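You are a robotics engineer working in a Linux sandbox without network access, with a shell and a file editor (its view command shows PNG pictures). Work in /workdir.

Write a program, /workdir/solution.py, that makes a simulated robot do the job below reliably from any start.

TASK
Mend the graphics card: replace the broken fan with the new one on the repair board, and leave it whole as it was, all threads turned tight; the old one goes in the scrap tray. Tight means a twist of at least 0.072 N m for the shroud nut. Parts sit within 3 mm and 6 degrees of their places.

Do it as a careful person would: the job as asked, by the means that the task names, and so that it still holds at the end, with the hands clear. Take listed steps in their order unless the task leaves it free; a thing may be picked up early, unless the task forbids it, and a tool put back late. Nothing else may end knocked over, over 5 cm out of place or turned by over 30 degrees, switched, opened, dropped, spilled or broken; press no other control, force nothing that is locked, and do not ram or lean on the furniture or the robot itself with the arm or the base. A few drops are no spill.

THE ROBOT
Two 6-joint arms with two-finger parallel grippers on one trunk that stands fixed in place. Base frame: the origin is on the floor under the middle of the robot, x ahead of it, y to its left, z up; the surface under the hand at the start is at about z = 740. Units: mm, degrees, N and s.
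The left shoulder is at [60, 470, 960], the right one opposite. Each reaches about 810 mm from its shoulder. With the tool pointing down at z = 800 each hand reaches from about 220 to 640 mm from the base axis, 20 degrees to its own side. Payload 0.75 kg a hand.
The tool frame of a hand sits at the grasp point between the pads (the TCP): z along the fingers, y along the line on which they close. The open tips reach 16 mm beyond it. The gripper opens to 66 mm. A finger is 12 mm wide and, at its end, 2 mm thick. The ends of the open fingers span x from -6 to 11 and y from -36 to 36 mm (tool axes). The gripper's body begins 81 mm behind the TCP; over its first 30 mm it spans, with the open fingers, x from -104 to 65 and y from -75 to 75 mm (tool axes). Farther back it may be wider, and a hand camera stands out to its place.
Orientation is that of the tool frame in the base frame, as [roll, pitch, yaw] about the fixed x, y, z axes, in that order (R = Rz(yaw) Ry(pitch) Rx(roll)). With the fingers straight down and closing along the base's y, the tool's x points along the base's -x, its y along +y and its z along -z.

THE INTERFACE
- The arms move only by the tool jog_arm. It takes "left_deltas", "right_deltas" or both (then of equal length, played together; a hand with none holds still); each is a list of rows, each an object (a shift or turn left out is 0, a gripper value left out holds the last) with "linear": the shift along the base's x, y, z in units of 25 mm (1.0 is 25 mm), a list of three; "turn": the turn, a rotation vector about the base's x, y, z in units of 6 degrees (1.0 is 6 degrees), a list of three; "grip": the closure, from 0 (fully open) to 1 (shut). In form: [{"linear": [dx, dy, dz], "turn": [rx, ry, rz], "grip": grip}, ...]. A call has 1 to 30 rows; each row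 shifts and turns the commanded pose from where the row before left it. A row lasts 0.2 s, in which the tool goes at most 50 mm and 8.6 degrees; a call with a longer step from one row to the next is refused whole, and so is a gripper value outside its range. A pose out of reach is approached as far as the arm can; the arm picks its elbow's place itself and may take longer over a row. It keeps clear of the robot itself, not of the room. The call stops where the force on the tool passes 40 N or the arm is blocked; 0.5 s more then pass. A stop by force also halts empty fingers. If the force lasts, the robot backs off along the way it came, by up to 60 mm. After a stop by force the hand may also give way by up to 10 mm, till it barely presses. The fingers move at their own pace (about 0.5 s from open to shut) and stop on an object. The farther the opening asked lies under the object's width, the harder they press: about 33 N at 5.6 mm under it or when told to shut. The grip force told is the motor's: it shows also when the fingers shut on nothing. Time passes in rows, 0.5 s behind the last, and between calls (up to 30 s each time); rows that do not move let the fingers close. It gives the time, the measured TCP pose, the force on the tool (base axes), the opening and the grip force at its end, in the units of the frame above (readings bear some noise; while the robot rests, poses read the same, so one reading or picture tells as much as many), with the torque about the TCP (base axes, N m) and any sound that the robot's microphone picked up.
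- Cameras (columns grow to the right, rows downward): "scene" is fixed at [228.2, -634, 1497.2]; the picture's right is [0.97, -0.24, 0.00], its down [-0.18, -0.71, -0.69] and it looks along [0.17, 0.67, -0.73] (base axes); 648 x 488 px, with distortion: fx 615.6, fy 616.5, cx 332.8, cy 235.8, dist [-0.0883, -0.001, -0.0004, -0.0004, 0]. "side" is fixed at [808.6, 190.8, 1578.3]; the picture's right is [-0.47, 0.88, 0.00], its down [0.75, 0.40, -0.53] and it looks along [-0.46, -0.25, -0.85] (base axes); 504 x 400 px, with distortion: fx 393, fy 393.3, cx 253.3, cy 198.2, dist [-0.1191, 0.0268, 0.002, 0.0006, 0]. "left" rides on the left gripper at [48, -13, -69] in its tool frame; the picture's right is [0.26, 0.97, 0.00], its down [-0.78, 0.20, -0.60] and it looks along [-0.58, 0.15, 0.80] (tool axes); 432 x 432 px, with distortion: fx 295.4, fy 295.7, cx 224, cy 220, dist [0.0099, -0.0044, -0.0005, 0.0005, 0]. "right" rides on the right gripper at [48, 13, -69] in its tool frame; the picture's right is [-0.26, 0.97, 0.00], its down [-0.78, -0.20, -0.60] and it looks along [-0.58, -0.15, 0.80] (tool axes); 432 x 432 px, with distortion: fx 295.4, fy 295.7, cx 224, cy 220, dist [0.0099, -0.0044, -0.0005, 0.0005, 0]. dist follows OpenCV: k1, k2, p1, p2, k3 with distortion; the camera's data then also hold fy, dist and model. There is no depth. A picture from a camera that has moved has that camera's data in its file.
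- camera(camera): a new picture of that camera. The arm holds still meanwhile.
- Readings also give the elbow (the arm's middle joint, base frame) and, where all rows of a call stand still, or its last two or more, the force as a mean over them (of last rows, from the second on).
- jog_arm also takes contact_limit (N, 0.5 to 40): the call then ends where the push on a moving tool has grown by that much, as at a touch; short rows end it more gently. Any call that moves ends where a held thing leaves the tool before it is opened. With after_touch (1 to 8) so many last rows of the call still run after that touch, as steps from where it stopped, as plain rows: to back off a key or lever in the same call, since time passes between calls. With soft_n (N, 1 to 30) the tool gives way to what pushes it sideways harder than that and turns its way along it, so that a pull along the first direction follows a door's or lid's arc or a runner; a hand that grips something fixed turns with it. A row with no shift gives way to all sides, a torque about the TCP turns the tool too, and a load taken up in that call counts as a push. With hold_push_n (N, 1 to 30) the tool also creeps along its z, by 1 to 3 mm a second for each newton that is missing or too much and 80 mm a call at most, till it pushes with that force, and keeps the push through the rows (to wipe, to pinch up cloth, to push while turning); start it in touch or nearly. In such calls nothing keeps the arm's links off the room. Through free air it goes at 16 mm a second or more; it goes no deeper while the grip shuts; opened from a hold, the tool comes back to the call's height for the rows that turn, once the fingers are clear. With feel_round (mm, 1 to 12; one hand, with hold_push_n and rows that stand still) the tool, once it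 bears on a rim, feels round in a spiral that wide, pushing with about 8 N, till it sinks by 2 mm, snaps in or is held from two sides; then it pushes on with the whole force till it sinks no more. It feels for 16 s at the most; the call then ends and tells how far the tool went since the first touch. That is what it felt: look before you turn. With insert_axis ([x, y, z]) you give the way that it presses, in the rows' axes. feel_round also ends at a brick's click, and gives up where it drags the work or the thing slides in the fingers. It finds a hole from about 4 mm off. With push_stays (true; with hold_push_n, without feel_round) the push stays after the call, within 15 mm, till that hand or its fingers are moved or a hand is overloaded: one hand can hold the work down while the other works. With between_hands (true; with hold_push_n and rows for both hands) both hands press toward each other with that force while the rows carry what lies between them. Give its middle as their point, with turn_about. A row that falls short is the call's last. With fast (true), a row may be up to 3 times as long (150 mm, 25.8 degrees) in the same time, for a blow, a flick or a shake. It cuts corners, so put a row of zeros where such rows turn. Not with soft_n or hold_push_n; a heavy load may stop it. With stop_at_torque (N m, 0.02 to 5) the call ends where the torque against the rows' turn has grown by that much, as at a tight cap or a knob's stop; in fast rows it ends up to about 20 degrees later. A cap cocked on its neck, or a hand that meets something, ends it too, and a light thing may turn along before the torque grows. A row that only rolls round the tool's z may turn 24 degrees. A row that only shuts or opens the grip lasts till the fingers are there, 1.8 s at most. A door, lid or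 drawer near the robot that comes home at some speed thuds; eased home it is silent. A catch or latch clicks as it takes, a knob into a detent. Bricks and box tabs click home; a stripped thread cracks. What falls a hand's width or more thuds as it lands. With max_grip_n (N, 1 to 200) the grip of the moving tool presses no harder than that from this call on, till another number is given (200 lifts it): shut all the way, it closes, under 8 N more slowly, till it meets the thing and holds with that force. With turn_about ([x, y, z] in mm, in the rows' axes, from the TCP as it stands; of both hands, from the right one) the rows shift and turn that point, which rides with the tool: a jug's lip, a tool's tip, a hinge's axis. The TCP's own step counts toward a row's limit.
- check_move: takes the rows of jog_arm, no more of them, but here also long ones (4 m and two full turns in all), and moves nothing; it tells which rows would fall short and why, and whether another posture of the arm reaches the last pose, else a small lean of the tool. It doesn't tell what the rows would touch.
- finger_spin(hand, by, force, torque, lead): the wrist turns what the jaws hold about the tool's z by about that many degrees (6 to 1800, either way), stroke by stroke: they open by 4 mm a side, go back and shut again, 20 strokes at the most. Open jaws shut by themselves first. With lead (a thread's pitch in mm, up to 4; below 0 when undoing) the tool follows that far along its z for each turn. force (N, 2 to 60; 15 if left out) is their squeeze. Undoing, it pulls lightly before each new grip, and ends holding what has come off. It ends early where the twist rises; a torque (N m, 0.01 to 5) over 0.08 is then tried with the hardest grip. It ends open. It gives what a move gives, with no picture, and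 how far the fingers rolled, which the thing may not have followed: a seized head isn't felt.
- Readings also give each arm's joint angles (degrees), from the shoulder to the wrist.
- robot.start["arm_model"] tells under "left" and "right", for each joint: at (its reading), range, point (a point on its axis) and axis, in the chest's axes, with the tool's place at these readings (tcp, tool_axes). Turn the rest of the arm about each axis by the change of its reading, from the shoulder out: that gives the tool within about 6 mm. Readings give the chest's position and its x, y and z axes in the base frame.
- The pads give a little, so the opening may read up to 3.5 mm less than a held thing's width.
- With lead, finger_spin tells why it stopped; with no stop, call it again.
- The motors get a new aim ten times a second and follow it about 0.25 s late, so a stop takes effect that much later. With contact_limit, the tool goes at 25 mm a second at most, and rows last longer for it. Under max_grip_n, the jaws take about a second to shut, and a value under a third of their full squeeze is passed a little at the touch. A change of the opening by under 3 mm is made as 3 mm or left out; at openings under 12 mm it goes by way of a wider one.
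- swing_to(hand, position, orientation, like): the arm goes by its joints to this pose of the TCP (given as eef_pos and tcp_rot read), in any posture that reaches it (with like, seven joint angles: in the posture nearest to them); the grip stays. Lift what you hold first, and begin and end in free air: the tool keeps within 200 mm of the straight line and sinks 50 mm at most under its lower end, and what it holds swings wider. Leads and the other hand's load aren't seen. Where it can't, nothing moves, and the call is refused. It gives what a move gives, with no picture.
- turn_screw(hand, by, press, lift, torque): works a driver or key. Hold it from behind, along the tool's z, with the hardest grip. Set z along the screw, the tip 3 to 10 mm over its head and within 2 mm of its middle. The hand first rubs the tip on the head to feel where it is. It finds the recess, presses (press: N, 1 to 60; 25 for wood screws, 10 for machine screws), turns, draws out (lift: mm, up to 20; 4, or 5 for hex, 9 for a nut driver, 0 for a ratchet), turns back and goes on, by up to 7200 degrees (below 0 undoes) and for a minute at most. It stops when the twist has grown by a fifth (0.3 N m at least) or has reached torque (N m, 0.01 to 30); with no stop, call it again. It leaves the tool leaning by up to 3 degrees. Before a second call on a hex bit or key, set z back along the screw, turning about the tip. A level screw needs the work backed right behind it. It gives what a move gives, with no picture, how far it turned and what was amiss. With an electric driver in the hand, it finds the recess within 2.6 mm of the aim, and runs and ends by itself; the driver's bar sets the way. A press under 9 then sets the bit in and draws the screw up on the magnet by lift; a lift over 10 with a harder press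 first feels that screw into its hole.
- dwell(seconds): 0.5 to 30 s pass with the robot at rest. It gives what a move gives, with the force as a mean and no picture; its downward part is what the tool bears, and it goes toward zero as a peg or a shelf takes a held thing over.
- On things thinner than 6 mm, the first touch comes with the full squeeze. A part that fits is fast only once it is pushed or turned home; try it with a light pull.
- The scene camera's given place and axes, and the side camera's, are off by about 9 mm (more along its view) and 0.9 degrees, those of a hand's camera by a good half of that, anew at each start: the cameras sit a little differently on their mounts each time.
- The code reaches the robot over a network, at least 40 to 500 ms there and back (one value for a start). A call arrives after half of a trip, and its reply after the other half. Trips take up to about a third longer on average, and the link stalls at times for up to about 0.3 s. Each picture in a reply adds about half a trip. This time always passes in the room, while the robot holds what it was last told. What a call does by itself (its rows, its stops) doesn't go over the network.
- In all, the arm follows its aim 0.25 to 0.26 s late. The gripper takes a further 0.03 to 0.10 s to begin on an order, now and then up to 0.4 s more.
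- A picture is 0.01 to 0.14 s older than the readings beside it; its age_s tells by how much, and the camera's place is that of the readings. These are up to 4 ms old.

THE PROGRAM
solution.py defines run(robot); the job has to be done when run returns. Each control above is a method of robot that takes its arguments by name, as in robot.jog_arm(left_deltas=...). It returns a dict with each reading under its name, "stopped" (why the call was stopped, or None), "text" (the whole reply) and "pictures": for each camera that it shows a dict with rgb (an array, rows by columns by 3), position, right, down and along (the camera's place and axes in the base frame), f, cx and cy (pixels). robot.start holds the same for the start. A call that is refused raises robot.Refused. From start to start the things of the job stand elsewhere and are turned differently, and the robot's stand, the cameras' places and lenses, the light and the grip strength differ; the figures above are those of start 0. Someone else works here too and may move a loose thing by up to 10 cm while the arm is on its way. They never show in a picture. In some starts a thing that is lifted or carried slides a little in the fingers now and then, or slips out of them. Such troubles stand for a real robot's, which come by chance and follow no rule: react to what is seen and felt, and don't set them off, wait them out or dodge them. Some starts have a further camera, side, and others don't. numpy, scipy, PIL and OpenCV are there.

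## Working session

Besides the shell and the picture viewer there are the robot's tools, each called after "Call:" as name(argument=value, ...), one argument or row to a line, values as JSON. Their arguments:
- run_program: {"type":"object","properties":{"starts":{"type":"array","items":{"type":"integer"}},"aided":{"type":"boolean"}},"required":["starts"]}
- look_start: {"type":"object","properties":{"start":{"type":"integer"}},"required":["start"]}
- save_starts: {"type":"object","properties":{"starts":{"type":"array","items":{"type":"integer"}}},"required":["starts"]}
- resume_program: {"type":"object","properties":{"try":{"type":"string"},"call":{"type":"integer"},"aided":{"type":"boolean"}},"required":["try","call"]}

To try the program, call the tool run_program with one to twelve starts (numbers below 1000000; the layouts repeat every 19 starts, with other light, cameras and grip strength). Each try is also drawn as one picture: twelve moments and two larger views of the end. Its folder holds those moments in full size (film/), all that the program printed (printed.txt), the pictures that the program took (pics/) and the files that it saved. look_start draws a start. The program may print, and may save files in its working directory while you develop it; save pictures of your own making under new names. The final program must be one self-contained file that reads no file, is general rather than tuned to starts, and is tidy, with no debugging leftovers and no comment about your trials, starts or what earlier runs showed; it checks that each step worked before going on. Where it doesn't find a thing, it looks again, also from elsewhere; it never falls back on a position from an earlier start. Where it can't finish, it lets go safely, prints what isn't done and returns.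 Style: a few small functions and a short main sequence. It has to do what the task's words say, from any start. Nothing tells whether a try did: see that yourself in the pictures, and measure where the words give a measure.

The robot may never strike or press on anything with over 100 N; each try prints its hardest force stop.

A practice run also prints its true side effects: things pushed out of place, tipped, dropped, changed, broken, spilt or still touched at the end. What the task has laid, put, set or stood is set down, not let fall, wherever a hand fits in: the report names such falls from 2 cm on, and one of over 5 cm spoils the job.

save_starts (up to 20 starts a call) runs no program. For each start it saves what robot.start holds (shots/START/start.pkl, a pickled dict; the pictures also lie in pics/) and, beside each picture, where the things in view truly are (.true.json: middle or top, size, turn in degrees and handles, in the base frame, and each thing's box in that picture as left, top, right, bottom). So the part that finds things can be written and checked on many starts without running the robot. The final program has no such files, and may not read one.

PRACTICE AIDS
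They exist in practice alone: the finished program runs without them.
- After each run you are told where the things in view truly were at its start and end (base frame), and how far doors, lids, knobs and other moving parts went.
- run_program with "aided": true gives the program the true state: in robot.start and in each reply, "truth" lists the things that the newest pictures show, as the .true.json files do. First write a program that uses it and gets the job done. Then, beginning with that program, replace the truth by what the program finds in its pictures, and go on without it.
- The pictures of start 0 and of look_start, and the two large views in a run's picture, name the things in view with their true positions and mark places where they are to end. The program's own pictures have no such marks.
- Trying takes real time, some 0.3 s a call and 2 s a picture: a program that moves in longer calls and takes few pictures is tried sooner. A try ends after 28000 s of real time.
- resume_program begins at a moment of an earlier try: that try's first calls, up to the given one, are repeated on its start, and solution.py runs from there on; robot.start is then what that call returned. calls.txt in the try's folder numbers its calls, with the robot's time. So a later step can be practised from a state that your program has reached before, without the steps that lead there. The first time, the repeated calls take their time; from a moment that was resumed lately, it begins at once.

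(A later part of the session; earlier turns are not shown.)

```bash
cd /workdir && cat dev/job.py && cat dev/dbg.py && cat dev/mk.sh
```

```text
# ---------------------------------------------------------------- the job

BOARD = np.array([(-130, -320), (170, 320)])   # the repair board's corners, about the card in its brackets
STUDS = np.array([(0, 69, 0), (0, -69, 0)])
LOW, HIGH = 44, 56        # heights at which a load clears what lies on the board, and the studs
ROLL = 165                # degrees that the wrist rolls either way
GRIP, HARDEST = 20, 200   # limits of the squeeze, N
TWIST = 0.1               # N m to which a nut is tightened


class Job:
    """The things on the repair board, and what the two arms do with them, one arm at a time."""

    def __init__(self, robot):
        self.robot = robot
        self.arms = [Arm(robot, "left"), Arm(robot, "right")]
        self.card = Thing("card", card_shape, (82, 190, 49), 360)
        self.card.pose = np.eye(4)
        self.tray = Thing("scrap tray", tray_shape, (110, 130, 25), 180)
        self.shroud = Thing("shroud", shroud_shape, (58, 156, 13), 180, flat((0, 0, 28)), 10.5, sure=0.9,
                            windows=[ring((0, y, 12), 22)[:, :3] for y in (-31, 31)])
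        self.good, self.old, self.new = self.fans = [Thing(kind + " fan", fan_shape, (50, 50, 12), 90, rise=5.5, sure=0.72)
                                                     for kind in ("good", "broken", "new")]
        self.nuts = [Thing(side + " nut", nut_shape, (16, 16, 20), 1, raised(flat(stud), 45.5), 4, depth=6, sure=0.58)
                     for side, stud in zip(("left", "right"), STUDS)]

    def others(self, thing):
        things = [self.card, self.tray, self.shroud] + self.fans + self.nuts
        return [other for other in things if other is not thing and other.pose is not None]

    @property
    def marks(self):
        """The things that show where the card is."""
        seated = [thing for thing in [self.shroud] + self.fans if thing.seated and thing is not self.arm.load]
        return [self.shroud] if self.shroud in seated else [self.card] + seated

    # -------- getting about

    def use(self, arm):
        if arm is not self.arm:
            self.arm.go(self.arm.rest, 10, 40)
            self.arm = arm

    def rise(self):
        arm = self.arm
        arm.go(raised(arm.tool, max(95 - arm.tool[2, 3], 0)), 5, 10)
        if arm.halted:
            arm.swing(raised(arm.tool, 10))
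        arm.unroll()

    def choose(self, thing, poses, most):
        """The arm and the least lean with which the thing can be held at all these poses."""
        for lean in range(0, most + 1, 4):
            stretches = [max(arm.stretch(T @ arm.grip(thing, lean)) for T in poses) for arm in self.arms]
            if min(stretches) <= 1:
                return self.arms[int(np.argmin(stretches))], lean
        return None, 0

    def free_spot(self, arms):
        """The nearest place on the board that has room for the load and that these arms reach."""
        thing = self.arm.load
        places = np.mgrid[BOARD[0, 0]:BOARD[1, 0]:5, BOARD[0, 1]:BOARD[1, 1]:5].reshape(2, -1).T
        half = thing.size[:2] / 2
        free = ((places - half > BOARD[0] + 5) & (places + half < BOARD[1] - 5)).all(1)
        for other in self.others(thing):
            corners = carry(other.pose, other.corners)[:, :2]
            free &= ((places + half + 22 < corners.min(0)) | (places - half - 22 > corners.max(0))).any(1)
        for place in places[free][np.argsort(norm(places[free] - self.arm.held[:2, 3], axis=1))]:
            spot = flat((*place, 0))
            if all(arm.stretch(spot @ (inv(arm.grasp) if arm.load else arm.grip(thing))) < 0.99 for arm in arms):
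                return spot
        raise Mishap(f"no room for the {thing.name}")

    # -------- looking

    def look(self):
        return self.arm.locate(self.arm.picture(), self.marks)

    def look_at(self, place, height):
        """A picture of a place from above, or from as near to there as the arm gets."""
        arm = self.arm
        above = downward((place[0], place[1] + arm.sign * (0.3 * height - 25), height), arm.yaw)
        way = [between(above, arm.rest, 0, share) for share in np.linspace(0, 1, 40)]
        arm.go(next((T for T in way if arm.stretch(T) <= 1), arm.rest), 5, 40)
        return arm.picture()

    def sightings(self, thing, picture, levels):
        """The poses at which the picture shows something with the thing's outline."""
        view = self.arm.view
        for other in self.others(thing):
            if other in self.fans + self.nuts and not other.lost:
                picture.hide(view @ other.pose, other.corners)
        for level in levels:
            for guess in thing.spot(picture, view, level):
                T, share = thing.refit(picture, view, guess, (3, 3, 3, 2, 2, 3))
                if share > 0.8 * thing.sure:
                    yield T

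    def find(self, thing, near, levels=(0,), only=None):
        """Looks for a thing around a place and then all over the board, and makes sure from close by."""
        places = [(near[0], near[1] + y) for y in (0, 90, -90)]
        places += sorted([(20, y) for y in range(-260, 261, 130)], key=lambda place: abs(place[1] - near[1]))
        for place in places:
            aside = self.arm.in_base(flat((*place, 0)))[1, 3] + 50 * self.arm.sign
            self.use(only or self.arms[int(aside < 0)])
            self.arm.open(66)
            for guess in self.sightings(thing, self.look_at(place, 200), levels):
                picture = self.look_at(guess[:2, 3], guess[2, 3] + 100 + thing.size.max() / 3)
                T, share = thing.refit(picture, self.arm.view, guess, (4, 4, 3, 2, 2, 3))
                if share > 0.9 * thing.sure:
                    thing.pose, thing.lost = T, False
                    return
        raise Mishap(f"the {thing.name} is nowhere to be seen")

    def confirm(self, thing, spread):
        """Makes sure from a new picture that the thing is still there, and corrects its pose."""
        picture = self.arm.picture()
        self.arm.locate(picture, self.marks)
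        T, share = thing.refit(picture, self.arm.view, thing.pose, spread)
        thing.lost = share < 0.65 * thing.sure
        if thing.lost:
            raise Mishap(f"the {thing.name} is not where it was")
        thing.pose = T

    def regain(self, thing):
        if thing.lost:
            self.find(thing, thing.pose[:2, 3], (0, 26))

    def find_card(self, arm):
        """Ties an arm's frame to the card, by the shroud."""
        self.find(self.shroud, (0, 0), [28], arm)
        arm.anchor(flat((*self.shroud.pose[:2, 3], 0), heading(self.shroud.pose)))
        self.shroud.pose = self.shroud.seat
        if not (self.look() and arm.locate(self.look_at((0, arm.sign * 30), 110), self.marks)):
            raise Mishap("the card does not show clearly")

    def find_broken_fan(self):
        """The broken fan is the one whose hub bears the yellow label."""
        picture = self.look_at((0, self.arm.sign * 30), 110)
        seats = [flat((0, y, 26)) for y in (-31, 31)]
        hubs = [picture.sample("warm", self.arm.view @ seat, ring((0, 0, 11.65), 4.5)[:, :3]).mean() for seat in seats]
        if not abs(hubs[0] - hubs[1]) > 25:
            raise Mishap("neither fan shows as the broken one")
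        self.good.seat = self.good.pose = seats[int(np.argmin(hubs))]
        self.new.seat = self.old.seat = self.old.pose = seats[int(np.argmax(hubs))]

    # -------- handling

    def pick(self, thing, goals=()):
        """Takes a thing up, with an arm that can also bring it to the goals."""
        arm, lean = self.choose(thing, [thing.pose, *goals], 32)
        if not arm:
            raise Mishap(f"the {thing.name} is out of reach")
        self.use(arm)
        arm.open(thing.size[0] + 12)
        for height, within, step, doubt in ((80, 3, 40, 7), (25, 1.5, 10, 3), (0, 1, 5, 3)):
            arm.go(raised(thing.pose @ arm.grip(thing, lean), height), within, step)
            self.confirm(thing, (doubt, doubt, 1.5, 0.7, 0.7, 3))
        arm.open(0, max_grip_n=GRIP)
        if not arm.holds(thing):
            raise Mishap(f"the fingers missed the {thing.name}")
        arm.load, arm.grasp = thing, inv(arm.tool) @ thing.pose
        arm.picture()
        arm.bring(raised(arm.held, 8), 3, 3)

    def ferry(self, goal):
        """Carries the load to above its goal, no higher than it has to be."""
        arm, start = self.arm, self.arm.held
        way = [between(start, goal, wrapped(heading(goal) - heading(start)), share) for share in np.linspace(0, 1, 30)]
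        over = [(np.abs(carry(inv(T), STUDS)[:, :2]) < arm.load.size[:2] / 2 + 12).all(1).any() for T in way]
        for i, T in enumerate(way):
            T[2, 3] = HIGH if over[i] else LOW
            if i in (0, len(way) - 1):
                arm.bring(T, 3, 25 if i else 6)
                self.look()
            elif over[i - 1] != over[i + 1]:
                arm.bring(T, 4, 25)

    def set_down(self, goal):
        arm = self.arm
        arm.bring(raised(goal, 5), 2, 8)
        arm.steer(raised(goal, -3) @ inv(arm.grasp), 2, free=False)
        self.release()

    def seat(self):
        """Lowers the load onto its pins or studs, and tries anew where it comes to stand on them."""
        arm, thing = self.arm, self.arm.load
        for x, y in [(0, 0), (0, 0), (0, 0), (0.8, 0), (-0.8, 0), (0, 0.8), (0, -0.8)]:
            goal = flat((x, y, 0)) @ thing.seat
            arm.bring(raised(goal, thing.rise + 4), 1.2, 5)
            self.look()
            arm.bring(raised(goal, thing.rise + 2), 0.5, 2)
            arm.steer(raised(goal, -3) @ inv(arm.grasp), 1.5, free=False)
            self.look()
            if thing.sits(arm.held):
                return self.release()
        raise Mishap(f"the {thing.name} does not go home")

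    def release(self):
        """Lets the load go, sees where it lies, and rises."""
        arm, thing = self.arm, self.arm.load
        thing.pose, arm.load = arm.held, None
        arm.lean_on(0)
        arm.open(thing.size[0] + 12)
        arm.go(raised(arm.tool, 30), 3, 6)
        self.confirm(thing, (0.5, 0.5, 1.5, 2, 2, 2))
        self.rise()

    def park(self, arms=()):
        """Puts the load on the board, where these arms reach it too."""
        spot = self.free_spot([self.arm, *arms])
        self.ferry(spot)
        self.set_down(spot)

    def fetch(self, thing, goal):
        """Takes a thing to above its goal; where no arm reaches both, one lays it out for the other."""
        self.regain(thing)
        if not self.choose(thing, [thing.pose, goal], 16)[0]:
            self.pick(thing)
            self.park(self.arms)
        self.pick(thing, [goal])
        self.ferry(goal)

    def recover(self):
        """Ends with an empty hand, clear of the work."""
        arm, thing = self.arm, self.arm.load
        if thing and arm.holds(thing):
            self.park()
        elif thing:
            thing.pose, thing.lost, arm.load = arm.held, True, None
        arm.open(arm.width + 14)
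        self.rise()

    # -------- turning nuts

    def reach_nut(self, nut):
        self.use(min(self.arms, key=lambda arm: arm.stretch(nut.seat @ arm.grip(nut))))
        self.arm.open(28)
        for height, within, step in ((110, 2, 40), (85, 1, 10)):
            self.arm.go(downward((*nut.seat[:2, 3], height), self.arm.yaw), within, step)
            if not self.look():
                raise Mishap("the card is not where it was")

    def take_nut(self, nut, roll, height, press):
        """A new grip on a nut on its stud, with the wrist rolled to an angle."""
        arm = self.arm
        arm.open(28)
        arm.lean_on(0)
        arm.roll_to(roll)
        arm.go(downward((*nut.seat[:2, 3], np.clip(height, 63, 67)), heading(arm.tool)), 0.9, 4)
        arm.open(0, max_grip_n=HARDEST)
        if not arm.holds(nut):
            raise Mishap(f"the fingers missed the {nut.name}")
        arm.lean_on(press)

    def unscrew(self, nut):
        """Turns a nut off its thread and lifts it, without letting go after the last stroke."""
        self.reach_nut(nut)
        arm, home = self.arm, self.arm.rolled
        for stroke in range(8):
            self.take_nut(nut, ROLL, 63 + 0.65 * stroke, 2)
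            arm.roll_to(-ROLL if stroke < 7 else home)
            if stroke > 4 and arm.tool[2, 3] > 69.5:
                break
        arm.roll_to(home)
        arm.load, arm.grasp = nut, inv(arm.grip(nut))
        arm.bring(raised(nut.seat, 8), 2, 3)
        T, _ = self.shroud.refit(arm.picture(), arm.view, self.shroud.pose, (1, 1, 3, 2, 2, 1))
        if (T - self.shroud.pose)[2] @ (*nut.seat[:2, 3], 0, 1) > 4:
            self.set_down(raised(nut.seat, 1))
            raise Mishap(f"the {nut.name} is still on its thread")

    # -------- steps

    def prepare(self):
        for arm in self.arms[::-1]:
            arm.swing(arm.rest)
            if arm.calibrate() < 0.6:
                raise Mishap(f"the {arm.side} camera does not show its fingers")

    def survey(self):
        for arm in self.arms:
            self.find_card(arm)
        self.find_broken_fan()
        self.find(self.tray, (20, -230))
        self.find(self.new, (20, 230))
        for nut in self.nuts:
            nut.pose = nut.seat

    def take_off(self, thing):
        self.regain(thing)
        if thing in self.nuts and thing.seated:
            self.unscrew(thing)
        elif (np.abs(thing.pose[:2, 3]) < (self.card.size + thing.size)[:2] / 2).all():
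            self.pick(thing)
        if self.arm.load:
            self.park()

    def scrap(self, fan):
        self.regain(self.tray)
        self.fetch(fan, flat((*self.tray.pose[:2, 3], 4)))
        self.confirm(self.tray, (7, 7, 1.5, 0.5, 0.5, 4))
        self.set_down(flat((*self.tray.pose[:2, 3], 4)))

    def install(self, thing):
        self.fetch(thing, thing.seat)
        self.seat()
        if not thing.seated:
            raise Mishap(f"the {thing.name} is not seated")

    def tighten(self, nut):
        """Runs a nut down until the twist rises; then a slow turn with a new grip has to meet the full twist."""
        self.reach_nut(nut)
        arm = self.arm
        for stroke in range(12):
            self.take_nut(nut, -ROLL, 67 - 0.55 * stroke, 3)
            if arm.roll_to(ROLL - 32, 10, stop_at_torque=0.8 * TWIST):
                break
        arm.open(22)
        arm.open(0)
        tight = arm.holds(nut) and arm.roll_to(arm.rolled + 30, 2, stop_at_torque=TWIST)
        arm.open(28)
        self.rise()
        self.confirm(nut, (0.3, 0.3, 4, 0.5, 0.5, 1))
        if not tight or nut.pose[2, 3] > 43.3:
            raise Mishap(f"the {nut.name} is not tight")

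    def withdraw(self):
        self.arm.go(self.arm.rest, 10, 40)

    def persist(self, step, *things):
        """Does a step, anew after each mishap."""
        for attempt in range(5):
            try:
                if attempt:
                    self.recover()
                step(*things)
                return True
            except (Mishap, self.robot.Refused) as mishap:
                print(mishap)
        return False


def run(robot):
    job = Job(robot)
    left, right = job.nuts
    steps = [(job.prepare,), (job.survey,), (job.take_off, left), (job.take_off, right), (job.take_off, job.shroud),
             (job.scrap, job.old), (job.install, job.new), (job.install, job.shroud),
             (job.install, left), (job.tighten, left), (job.install, right), (job.tighten, right)]
    while steps and job.persist(*steps[0]):
        steps.pop(0)
    for step, *things in steps:
        print("not done:", step.__name__.replace("_", " "), *(thing.name for thing in things))
    if steps:
        job.persist(job.recover)
    job.persist(job.withdraw)


# ======================= DEV ONLY
import pickle, time, traceback, copy
np.set_printoptions(precision=2, suppress=True, linewidth=200)
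LOG = []; STATE = []; GOS = []; SNAP = {}; ARMS = {}; JOB = []
VERBOSE = globals().get('VERBOSE', False); RESUME = globals().get('RESUME', None); STOP = globals().get('STOP', 99)
_lines = open('log.txt', 'w')
def note(*a):
    print(*a, file=_lines); _lines.flush()
_print = print
def say(*a):
    _print(*a); note(*a)
class Proxy:
    def __init__(s, robot):
        s._r = robot; s.start = robot.start; s.Refused = robot.Refused; s.n = 0; s.last = robot.start; s.truth = {}; s.t = 0; LOG.append(('start', {}, robot.start))
    def __getattr__(s, name):
        def f(**k):
            r = getattr(s._r, name)(**k); s.n += 1; LOG.append((name, k, r)); s.last = r; s.t = r.get('time') or s.t
            extra = [l[:160] for l in r['text'].split('\n') if not l.startswith(('time', 'left_', 'right_', 'chest', 'taken', 'left joints allow', 'right joints allow', 'stops so far'))]
            if extra and name != 'check_move': note('  #', s.n, name, {a: b for a, b in k.items() if 'deltas' not in a and a not in ('position', 'orientation', 'like')}, extra)
            return r
        return f
_init = Arm.__init__
def init(s, *a, **k):
    _init(s, *a, **k); ARMS[s.side] = s
Arm.__init__ = init
THINGS = {}
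_tinit = Thing.__init__
def tinit(s, *a, **k):
    _tinit(s, *a, **k); THINGS[s.name] = s
Thing.__init__ = tinit
def checkpoint(name):
    r = ARMS['left'].robot
    arms = {k: copy.deepcopy({a: (b.name if a == 'load' and b else b) for a, b in A.__dict__.items() if a != 'robot'}) for k, A in ARMS.items()}
    SNAP[name] = (r.n, r.start, arms, JOB[0].arm.side, {k: copy.deepcopy((t.pose, t.seat, t.lost)) for k, t in THINGS.items()})
    pickle.dump(SNAP, open('snap.pkl', 'wb'))
def restore(run, name):
    n, start, arms, side, things = pickle.load(open('/workdir/runs/%s/snap.pkl' % run, 'rb'))[name]
    robot = ARMS['left'].robot
    robot.n = n; robot.start = start; LOG[0] = ('start', {}, start); LOG.extend([('old', {}, {})] * n)
    for k, d in arms.items():
        A = ARMS[k]; A.__dict__.update(d)
        if A.load: A.load = THINGS[A.load]
    for k, v in things.items(): THINGS[k].pose, THINGS[k].seat, THINGS[k].lost = v
    JOB[0].arm = ARMS[side]
def tr(name):
    name = {'new fan': 'fan', 'good fan': 'fan', 'shroud': 'fan shroud'}.get(name, 'shroud nut' if 'nut' in name else name)
    return [(*[int(v) for v in t['centre']], int(t['yaw']), t['tilt']) for t in ARMS['left'].robot.last.get('truth', []) if t['name'] == name and 'centre' in t]
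def six(T): return np.r_[T[:3, 3], turn_of(T)]
def st(A, tag, name=None):
    name = name or (A.load.name if A.load else '')
    note(tag, A.side, '#', A.robot.n, 'load' if A.load else 'tool', six(A.held) if A.load else A.tool[:3, 3], 'roll %.1f' % A.rolled, 'w', A.width, 'F', A.reply[A.side + '_ft_force'], A.reply[A.side + '_wrist_torque'][2], tr(name))
_go = Arm.go
def go(s, goal, *a, **k):
    n = s.robot.n; r = _go(s, goal, *a, **k)
    if VERBOSE or s.robot.n - n > 7: note('  go', s.side, goal[:3, 3], a, 'calls', s.robot.n - n, 'miss', gap(goal, s.tool), '#', s.robot.n)
    GOS.append((s.robot.n - n, a, k, gap(goal, s.tool))); return r
Arm.go = go
_steer = Arm.steer
def steer(s, goal, step=30, free=True):
    _steer(s, goal, step, free)
    if not free: st(s, 'pressed')
Arm.steer = steer
_roll = Arm.roll_to
def roll(s, *a, **k):
    r = _roll(s, *a, **k)
    if s.width < 20: st(s, 'rolled', 'nut')
    return r
Arm.roll_to = roll
_pic = Arm.picture
def pic(s, *a, **k):
    STATE.append(dict(n=s.robot.n + 1, side=s.side, q=s.q.copy(), errors=s.errors.copy(), spread=s.spread.copy(), mount=s.mount.copy(), tool=s.tool, width=s.width, load=s.load and s.load.name, grasp=s.grasp, fits=[], things={k: t.pose for k, t in THINGS.items()}))
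    p = _pic(s, *a, **k); p.n = s.robot.n
    cv2.imwrite('n%04d.jpg' % p.n, p.rgb[:, :, ::-1]); return p
Arm.picture = pic
_fit = fit
LASTFIT = []
def fit(*a, **k):
    r = _fit(*a, **k); LASTFIT.append(r[2:]); return r
_loc = Arm.locate
def loc(s, p, marks, *a, **k):
    T = s.tool; LASTFIT.clear(); r = _loc(s, p, marks, *a, **k)
    note('  locate', s.side, '#', s.robot.n, r, '%d %.2f' % max(LASTFIT), len(LASTFIT), 'jump', gap(s.tool, T)); STATE[-1]['located'] = s.tool; STATE[-1]['marks'] = [m.name for m in marks]; return r
Arm.locate = loc
_refit = Thing.refit
def refit(s, p, view, start, spread, *a, **k):
    T, share = _refit(s, p, view, start, spread, *a, **k); held = any(A.load is s for A in ARMS.values())
    if share > 0.45 or held or max(spread) != 3 or spread[2] != 3: note('  held ' if held else '  refit', s.name, '#', getattr(p, 'n', ARMS['left'].robot.n), '%.2f' % share, 'by', six(inv(start) @ T), *(() if held else ('at', T[:3, 3])), tr(s.name))
    if STATE: STATE[-1]['fits'].append((s.name, view @ T, share))
    return T, share
Thing.refit = refit
_persist = Job.persist
COUNT = [0]
def persist(s, step, *things):
    JOB[:] = [s]; i = COUNT[0]; COUNT[0] += 1
    if RESUME and i < RESUME[1]: return True
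    if RESUME and i == RESUME[1]: restore(*RESUME)
    if i >= STOP: return True
    checkpoint(i); say('STEP', i, step.__name__, *[t.name for t in things], '#', s.robot.n, 't', s.robot.t, 'cpu %.0f' % time.process_time())
    return _persist(s, step, *things)
Job.persist = persist
def print(*a, **k):
    if k: return _print(*a, **k)
    say(*a, '#', ARMS['left'].robot.n)
_run = run
def run(robot):
    t = time.time(); c = time.process_time()
    try: _run(Proxy(robot))
    except Exception: say(traceback.format_exc())
    say('real %.0f cpu %.1f' % (time.time() - t, time.process_time() - c))
    pickle.dump((LOG, STATE), open('log.pkl', 'wb')); pickle.dump(GOS, open('gos.pkl', 'wb'))
#!/bin/bash
# usage: mk.sh ["RESUME=('020_start9',3)" ...]
cd /workdir; (cat dev/core.py dev/job.py; for a in "$@"; do echo "$a"; done; cat dev/dbg.py) > solution.py; python3 -m py_compile solution.py && python3 -m pyflakes solution.py 2>/dev/null | head
```

```bash
cd /workdir && ls runs | tail -30; ls runs/022_start110 | head -8; grep -n "broken" runs/022_start110/log.txt | head -60; cat dev/lib.py dev/show.py dev/mont.py dev/crop.py
```

```text
007_start9
008_start9
009_start9
010_start9
011_start9
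012_start9
013_start9
014_start9
015_start9
016_start9
017_start9
018_start9
019_start11
020_start4
021_start0
021_start11
021_start2
021_start4
022_start100
022_start101
022_start102
022_start103
022_start104
022_start105
022_start106
022_start107
022_start108
022_start109
022_start110
022_start111
calls.txt
film
film.png
gos.pkl
log.pkl
log.txt
n0013.jpg
n0015.jpg
72:STEP 5 scrap broken fan # 254 t 370.1 cpu 17
74:  refit broken fan # 259 0.57 by [-0.05 -0.19  0.72  0.    0.01 -0.54] at [-0.05 30.81 26.72] [(343, 53, 780, -90, 0)]
76:  refit broken fan # 263 0.53 by [-0.06 -0.41  0.67  0.07 -0.04  0.53] at [-0.12 30.39 27.4 ] [(343, 53, 780, -90, 0)]
78:  refit broken fan # 267 0.65 by [ 0.06  0.05 -0.13 -0.01 -0.16 -0.09] at [-0.05 30.44 27.27] [(343, 53, 780, -90, 0)]
79:  held  broken fan # 269 0.68 by [0.93 1.08 2.24 0.09 0.51 0.21] [(344, 54, 782, -90, 0)]
80:  held  broken fan # 274 0.86 by [ 0.12  0.02 -0.2  -0.36 -0.28 -0.07] [(346, 57, 814, -90, 1)]
84:  held  broken fan # 285 0.13 by [-0.37 -0.17 -0.18 -1.51 -0.17 -1.63] [(340, 34, 808, -89, 3)]
86:  held  broken fan # 287 0.13 by [0.97 0.5  2.34 0.26 0.15 0.4 ] [(255, 31, 802, -92, 1)]
90:  refit broken fan # 295 0.08 by [-0.17  0.14  0.63  0.16  0.2   1.16] at [-90.89  -7.04  -3.15] [(253, 28, 754, -92, 0)]
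91:the broken fan is not where it was # 295
92:  refit broken fan # 308 0.54 by [-0.85 -0.53  0.85  0.67 -0.13 -1.94] at [-89.85   6.47   0.85] [(253, 28, 754, -92, 0)]
93:  refit broken fan # 312 0.64 by [-0.29  0.29 -0.03  0.36 -0.58 -1.48] at [-89.29   6.29  -0.03] [(253, 28, 754, -92, 0)]
94:  refit broken fan # 314 0.55 by [-1.38  1.29  1.27 -0.94  0.47 -1.38] at [-90.65   7.6    1.23] [(253, 28, 754, -92, 0)]
95:  refit broken fan # 318 0.63 by [-0.17  0.37  0.11 -0.37  0.1  -1.49] at [-89.17   6.37   0.11] [(253, 28, 754, -92, 0)]
96:  refit broken fan # 320 0.62 by [-0.87 -0.71  1.69  1.73  0.05 -0.19] at [-90.06   5.7    1.8 ] [(253, 28, 754, -92, 0)]
97:  refit broken fan # 323 0.73 by [-3.72  2.66  0.7   0.33 -1.43  7.33] at [-89.2    6.26   0.7 ] [(253, 28, 754, -92, 0)]
98:  refit broken fan # 325 0.60 by [-0.48  0.1   1.54  1.26  0.54  0.54] at [-89.71   6.38   2.23] [(253, 28, 754, -92, 0)]
99:  refit broken fan # 328 0.78 by [-3.95  1.3   0.82 -0.97  1.02 -5.41] at [-89.05   5.95   0.82] [(253, 28, 754, -92, 0)]
100:  refit broken fan # 330 0.62 by [-1.27 -0.49  0.63  2.17 -0.27 -1.03] at [-90.31   5.48   1.48] [(253, 28, 754, -92, 0)]
101:  refit broken fan # 342 0.53 by [-1.24  0.34 -0.4   0.66  2.23  2.85] at [-87.16   5.55  -0.4 ] [(253, 28, 754, -92, 0)]
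102:the broken fan is nowhere to be seen # 342
103:  refit broken fan # 348 0.51 by [-0.15  0.77  0.94 -0.07 -0.17 -1.56] at [-90.15   6.77   0.94] [(253, 28, 754, -92, 0)]
104:  refit broken fan # 351 0.62 by [-0.37  0.1  -0.44  0.54 -0.31 -1.81] at [-88.37   5.1   -0.44] [(253, 28, 754, -92, 0)]
105:  refit broken fan # 353 0.60 by [-1.85  2.08  1.18 -0.69  0.68 -0.89] at [-90.16   7.22   0.75] [(253, 28, 754, -92, 0)]
106:  refit broken fan # 357 0.68 by [-0.53 -0.43  0.38  0.06 -0.07 -1.62] at [-89.53   6.57   0.38] [(253, 28, 754, -92, 0)]
107:  refit broken fan # 359 0.60 by [-0.7  -1.08  1.15  1.42 -0.07 -0.23] at [-90.26   5.52   1.53] [(253, 28, 754, -92, 0)]
108:  refit broken fan # 363 0.67 by [-3.22  3.61  0.91 -0.77 -0.46 -6.76] at [-89.52   6.32   0.91] [(253, 28, 754, -92, 0)]
109:  refit broken fan # 365 0.64 by [-0.32  0.04  0.92  1.84 -0.01 -0.05] at [-89.86   6.38   1.82] [(253, 28, 754, -92, 0)]
110:  refit broken fan # 368 0.72 by [-3.69  0.95  1.04 -1.07  0.75 -5.66] at [-88.76   5.62   1.04] [(253, 28, 754, -92, 0)]
111:  refit broken fan # 370 0.59 by [-1.36 -0.17  0.78  2.02 -0.38 -0.85] at [-90.11   5.48   1.83] [(253, 28, 754, -92, 0)]
112:  refit broken fan # 378 0.67 by [-3.99 -0.43 -1.11 -0.69  0.24 -5.74] at [-90.93   7.22  -1.11] [(253, 28, 754, -92, 0)]
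113:  refit broken fan # 381 0.64 by [ 1.12 -1.01  2.75  1.91  0.04 -0.98] at [-89.82   6.24   1.65] [(253, 28, 754, -92, 0)]
114:  refit broken fan # 385 0.50 by [-1.25  0.35 -0.27  0.6   2.11  2.69] at [-87.17   6.56  -0.27] [(253, 28, 754, -92, 0)]
115:the broken fan is nowhere to be seen # 385
116:  refit broken fan # 391 0.56 by [-0.94  0.25  0.85 -0.07 -0.23 -1.83] at [-90.94   7.25   0.85] [(253, 28, 754, -92, 0)]
117:  refit broken fan # 395 0.66 by [ 0.29  0.08  0.12  0.62 -0.28 -1.92] at [-88.71   6.08   0.12] [(253, 28, 754, -92, 0)]
118:  refit broken fan # 397 0.58 by [-1.62  0.45  1.08 -0.95  0.44 -0.66] at [-90.32   6.57   1.19] [(253, 28, 754, -92, 0)]
119:  refit broken fan # 401 0.65 by [-0.27 -0.25 -0.14 -0.12 -0.16 -1.5 ] at [-89.27   6.75  -0.14] [(253, 28, 754, -92, 0)]
120:  refit broken fan # 404 0.61 by [-0.64 -0.3   1.61  1.53 -0.28 -0.2 ] at [-89.92   6.47   1.47] [(253, 28, 754, -92, 0)]
121:  refit broken fan # 408 0.73 by [-3.73  2.96  0.8   0.54 -1.27  7.29] at [-89.16   6.56   0.8 ] [(253, 28, 754, -92, 0)]
122:  refit broken fan # 410 0.58 by [-0.58 -0.43  1.73  0.96  0.32  0.8 ] at [-89.8    6.15   2.51] [(253, 28, 754, -92, 0)]
123:  refit broken fan # 413 0.74 by [-5.19  3.21  2.98 -1.36 -0.09  2.77] at [-87.89   4.65   2.98] [(253, 28, 754, -92, 0)]
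124:  refit broken fan # 415 0.65 by [-2.22  0.84 -1.46  2.04 -0.16  0.41] at [-90.08   5.54   1.5 ] [(253, 28, 754, -92, 0)]
125:  refit broken fan # 423 0.71 by [-3.98 -0.98 -1.02 -0.59  0.46 -5.69] at [-89.88   7.68  -1.02] [(253, 28, 754, -92, 0)]
126:  refit broken fan # 425 0.61 by [-0.01 -1.7   2.49  1.52 -0.17 -0.79] at [-89.88   6.01   1.49] [(253, 28, 754, -92, 0)]
127:  refit broken fan # 429 0.65 by [-0.21 -0.53 -0.1   0.12 -0.53 -1.54] at [-88.21   6.47  -0.1 ] [(253, 28, 754, -92, 0)]
128:  refit broken fan # 431 0.61 by [-2.49  0.71  1.21 -0.94  0.43 -1.02] at [-90.69   7.25   1.09] [(253, 28, 754, -92, 0)]
129:the broken fan is nowhere to be seen # 431
130:not done: scrap broken fan # 431
import pickle, sys, os
exec(open('/workdir/dev/core.py').read())
np.set_printoptions(precision=2, suppress=True, linewidth=200)
_cache={}
def load(run):
    if run not in _cache: _cache[run]=pickle.load(open('/workdir/runs/%s/log.pkl'%run,'rb'))
    return _cache[run]
def shot(run,n):
    LOG,STATE=load(run); s=[x for x in STATE if x['n']==n][0]
    p=Picture(LOG[n][2]['pictures'][s['side']])
    for b in finger_bodies(s['width']): p.hide(inv(s['mount']),b)
    p.s=s; p.T=s.get('located',s['tool']); p.view=inv(p.T@s['mount']); p.truth=LOG[n][2].get('truth'); p.name='%s/%d'%(run[:3],n)
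    return p
def rect(p,view,z,x0,x1,y0,y1,sc=8,grid=10):
    xs=np.arange(x0,x1,1/sc); ys=np.arange(y1,y0,-1/sc); X,Y=np.meshgrid(xs,ys)
    px=p.project(carry(view,np.c_[X.ravel(),Y.ravel(),np.full(X.size,z)])).astype(np.float32).reshape(*X.shape,2)
    im=cv2.remap(p.rgb,px[...,0],px[...,1],cv2.INTER_CUBIC); im=(255*(im/255.)**0.7).astype(np.uint8); o=im.copy()
    if grid:
        for x in range(int(np.ceil(x0/grid))*grid,int(x1),grid):
            cv2.line(o,(int((x-x0)*sc),0),(int((x-x0)*sc),o.shape[0]),(255,0,255),1); cv2.putText(im,str(x),(int((x-x0)*sc)+2,12),0,0.4,(255,0,255))
        for y in range(int(np.ceil(y0/grid))*grid,int(y1),grid):
            cv2.line(o,(0,int((y1-y)*sc)),(o.shape[1],int((y1-y)*sc)),(255,0,255),1); cv2.putText(im,str(y),(2,int((y1-y)*sc)-2),0,0.4,(255,0,255))
    return cv2.addWeighted(im,0.65,o,0.35,0)
def overlay(p,items,sc=3,reach=2.5,gamma=0.7):
    im=cv2.resize((255*(p.rgb/255.)**gamma).astype(np.uint8),None,fx=sc,fy=sc,interpolation=cv2.INTER_CUBIC)
    for view,shape in items:
        f=p.match(view,shape,reach); m=p.miss(view,f); px=p.project(carry(view,f[:,:3]))
        for (u,v),e in zip((px+0.5)*sc-0.5,m):
            cv2.circle(im,(int(round(u)),int(round(v))),1 if sc<3 else 2,(0,255,0) if abs(e)<1 else (255,0,0) if np.isnan(e) else (255,255,0),-1)
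    cv2.putText(im,getattr(p,'name',''),(4,14),0,0.5,(255,0,255))
    return im
def save(ims,out='a.png',cols=3):
    h=max(i.shape[0] for i in ims); w=max(i.shape[1] for i in ims); W=np.zeros((h*((len(ims)+cols-1)//cols),w*min(cols,len(ims)),3),np.uint8)
    for k,i in enumerate(ims): W[(k//cols)*h:(k//cols)*h+i.shape[0],(k%cols)*w:(k%cols)*w+i.shape[1]]=i
    cv2.imwrite(out,W[:,:,::-1])
exec(open('/workdir/dev/lib.py').read())
SH={'shroud':shroud_shape,'card':card_shape,'tray':tray_shape,'scrap tray':tray_shape}
def shp(n): return SH.get(n) or (nut_shape if 'nut' in n else fan_shape)
run=[d for d in sorted(os.listdir('runs')) if d.startswith(sys.argv[1])][0]; ims=[]
sc=int(os.environ.get('SC',2))
for n in sys.argv[2:]:
    p=shot(run,int(n)); s=p.s; items=[(V,shp(nm)) for nm,V,_ in s['fits'][-1:]]
    items+=[(p.view@s['things'][m],shp(m)) for m in s.get('marks',[])]
    ims.append(overlay(p,items,sc,gamma=0.8))
    if sc==2 and len(sys.argv)>6: ims[-1]=cv2.resize(ims[-1],(648,648),interpolation=cv2.INTER_AREA)
save(ims,'a.png',3 if len(ims)>4 else 2)
import sys,glob
from PIL import Image, ImageDraw
def mont(files,out,cols=3,scale=1.5):
    ims=[Image.open(f).convert('RGB') for f in files]
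    w=int(max(i.size[0] for i in ims)*scale);h=int(max(i.size[1] for i in ims)*scale)
    W=Image.new('RGB',(w*cols,h*((len(ims)+cols-1)//cols)))
    for i,(im,f) in enumerate(zip(ims,files)):
        im=im.resize((int(im.size[0]*scale),int(im.size[1]*scale)),Image.BICUBIC)
        ImageDraw.Draw(im).text((3,3),f.split('/')[-1],fill=(255,0,255))
        W.paste(im,((i%cols)*w,(i//cols)*h))
    W.save(out)
if __name__=='__main__':
    mont(sys.argv[4:],sys.argv[1],int(sys.argv[2]),float(sys.argv[3]))
import sys
from PIL import Image
# out, scale, then file:x0,y0,x1,y1
sc=float(sys.argv[2]); ims=[]
for a in sys.argv[3:]:
    f,b=a.split(':'); b=list(map(int,b.split(','))); im=Image.open(f).convert('RGB').crop(b); ims.append(im.resize((int(im.size[0]*sc),int(im.size[1]*sc)),Image.BICUBIC))
cols=min(len(ims),3 if len(ims)!=4 else 2); w=max(i.size[0] for i in ims);h=max(i.size[1] for i in ims)
W=Image.new('RGB',(w*cols,h*((len(ims)+cols-1)//cols)))
for i,im in enumerate(ims): W.paste(im,((i%cols)*w,(i//cols)*h))
W.save(sys.argv[1])
```

```bash
cd /workdir && python3 dev/show.py 022_start110 259 312 318 330
```

```text
(no output)
```

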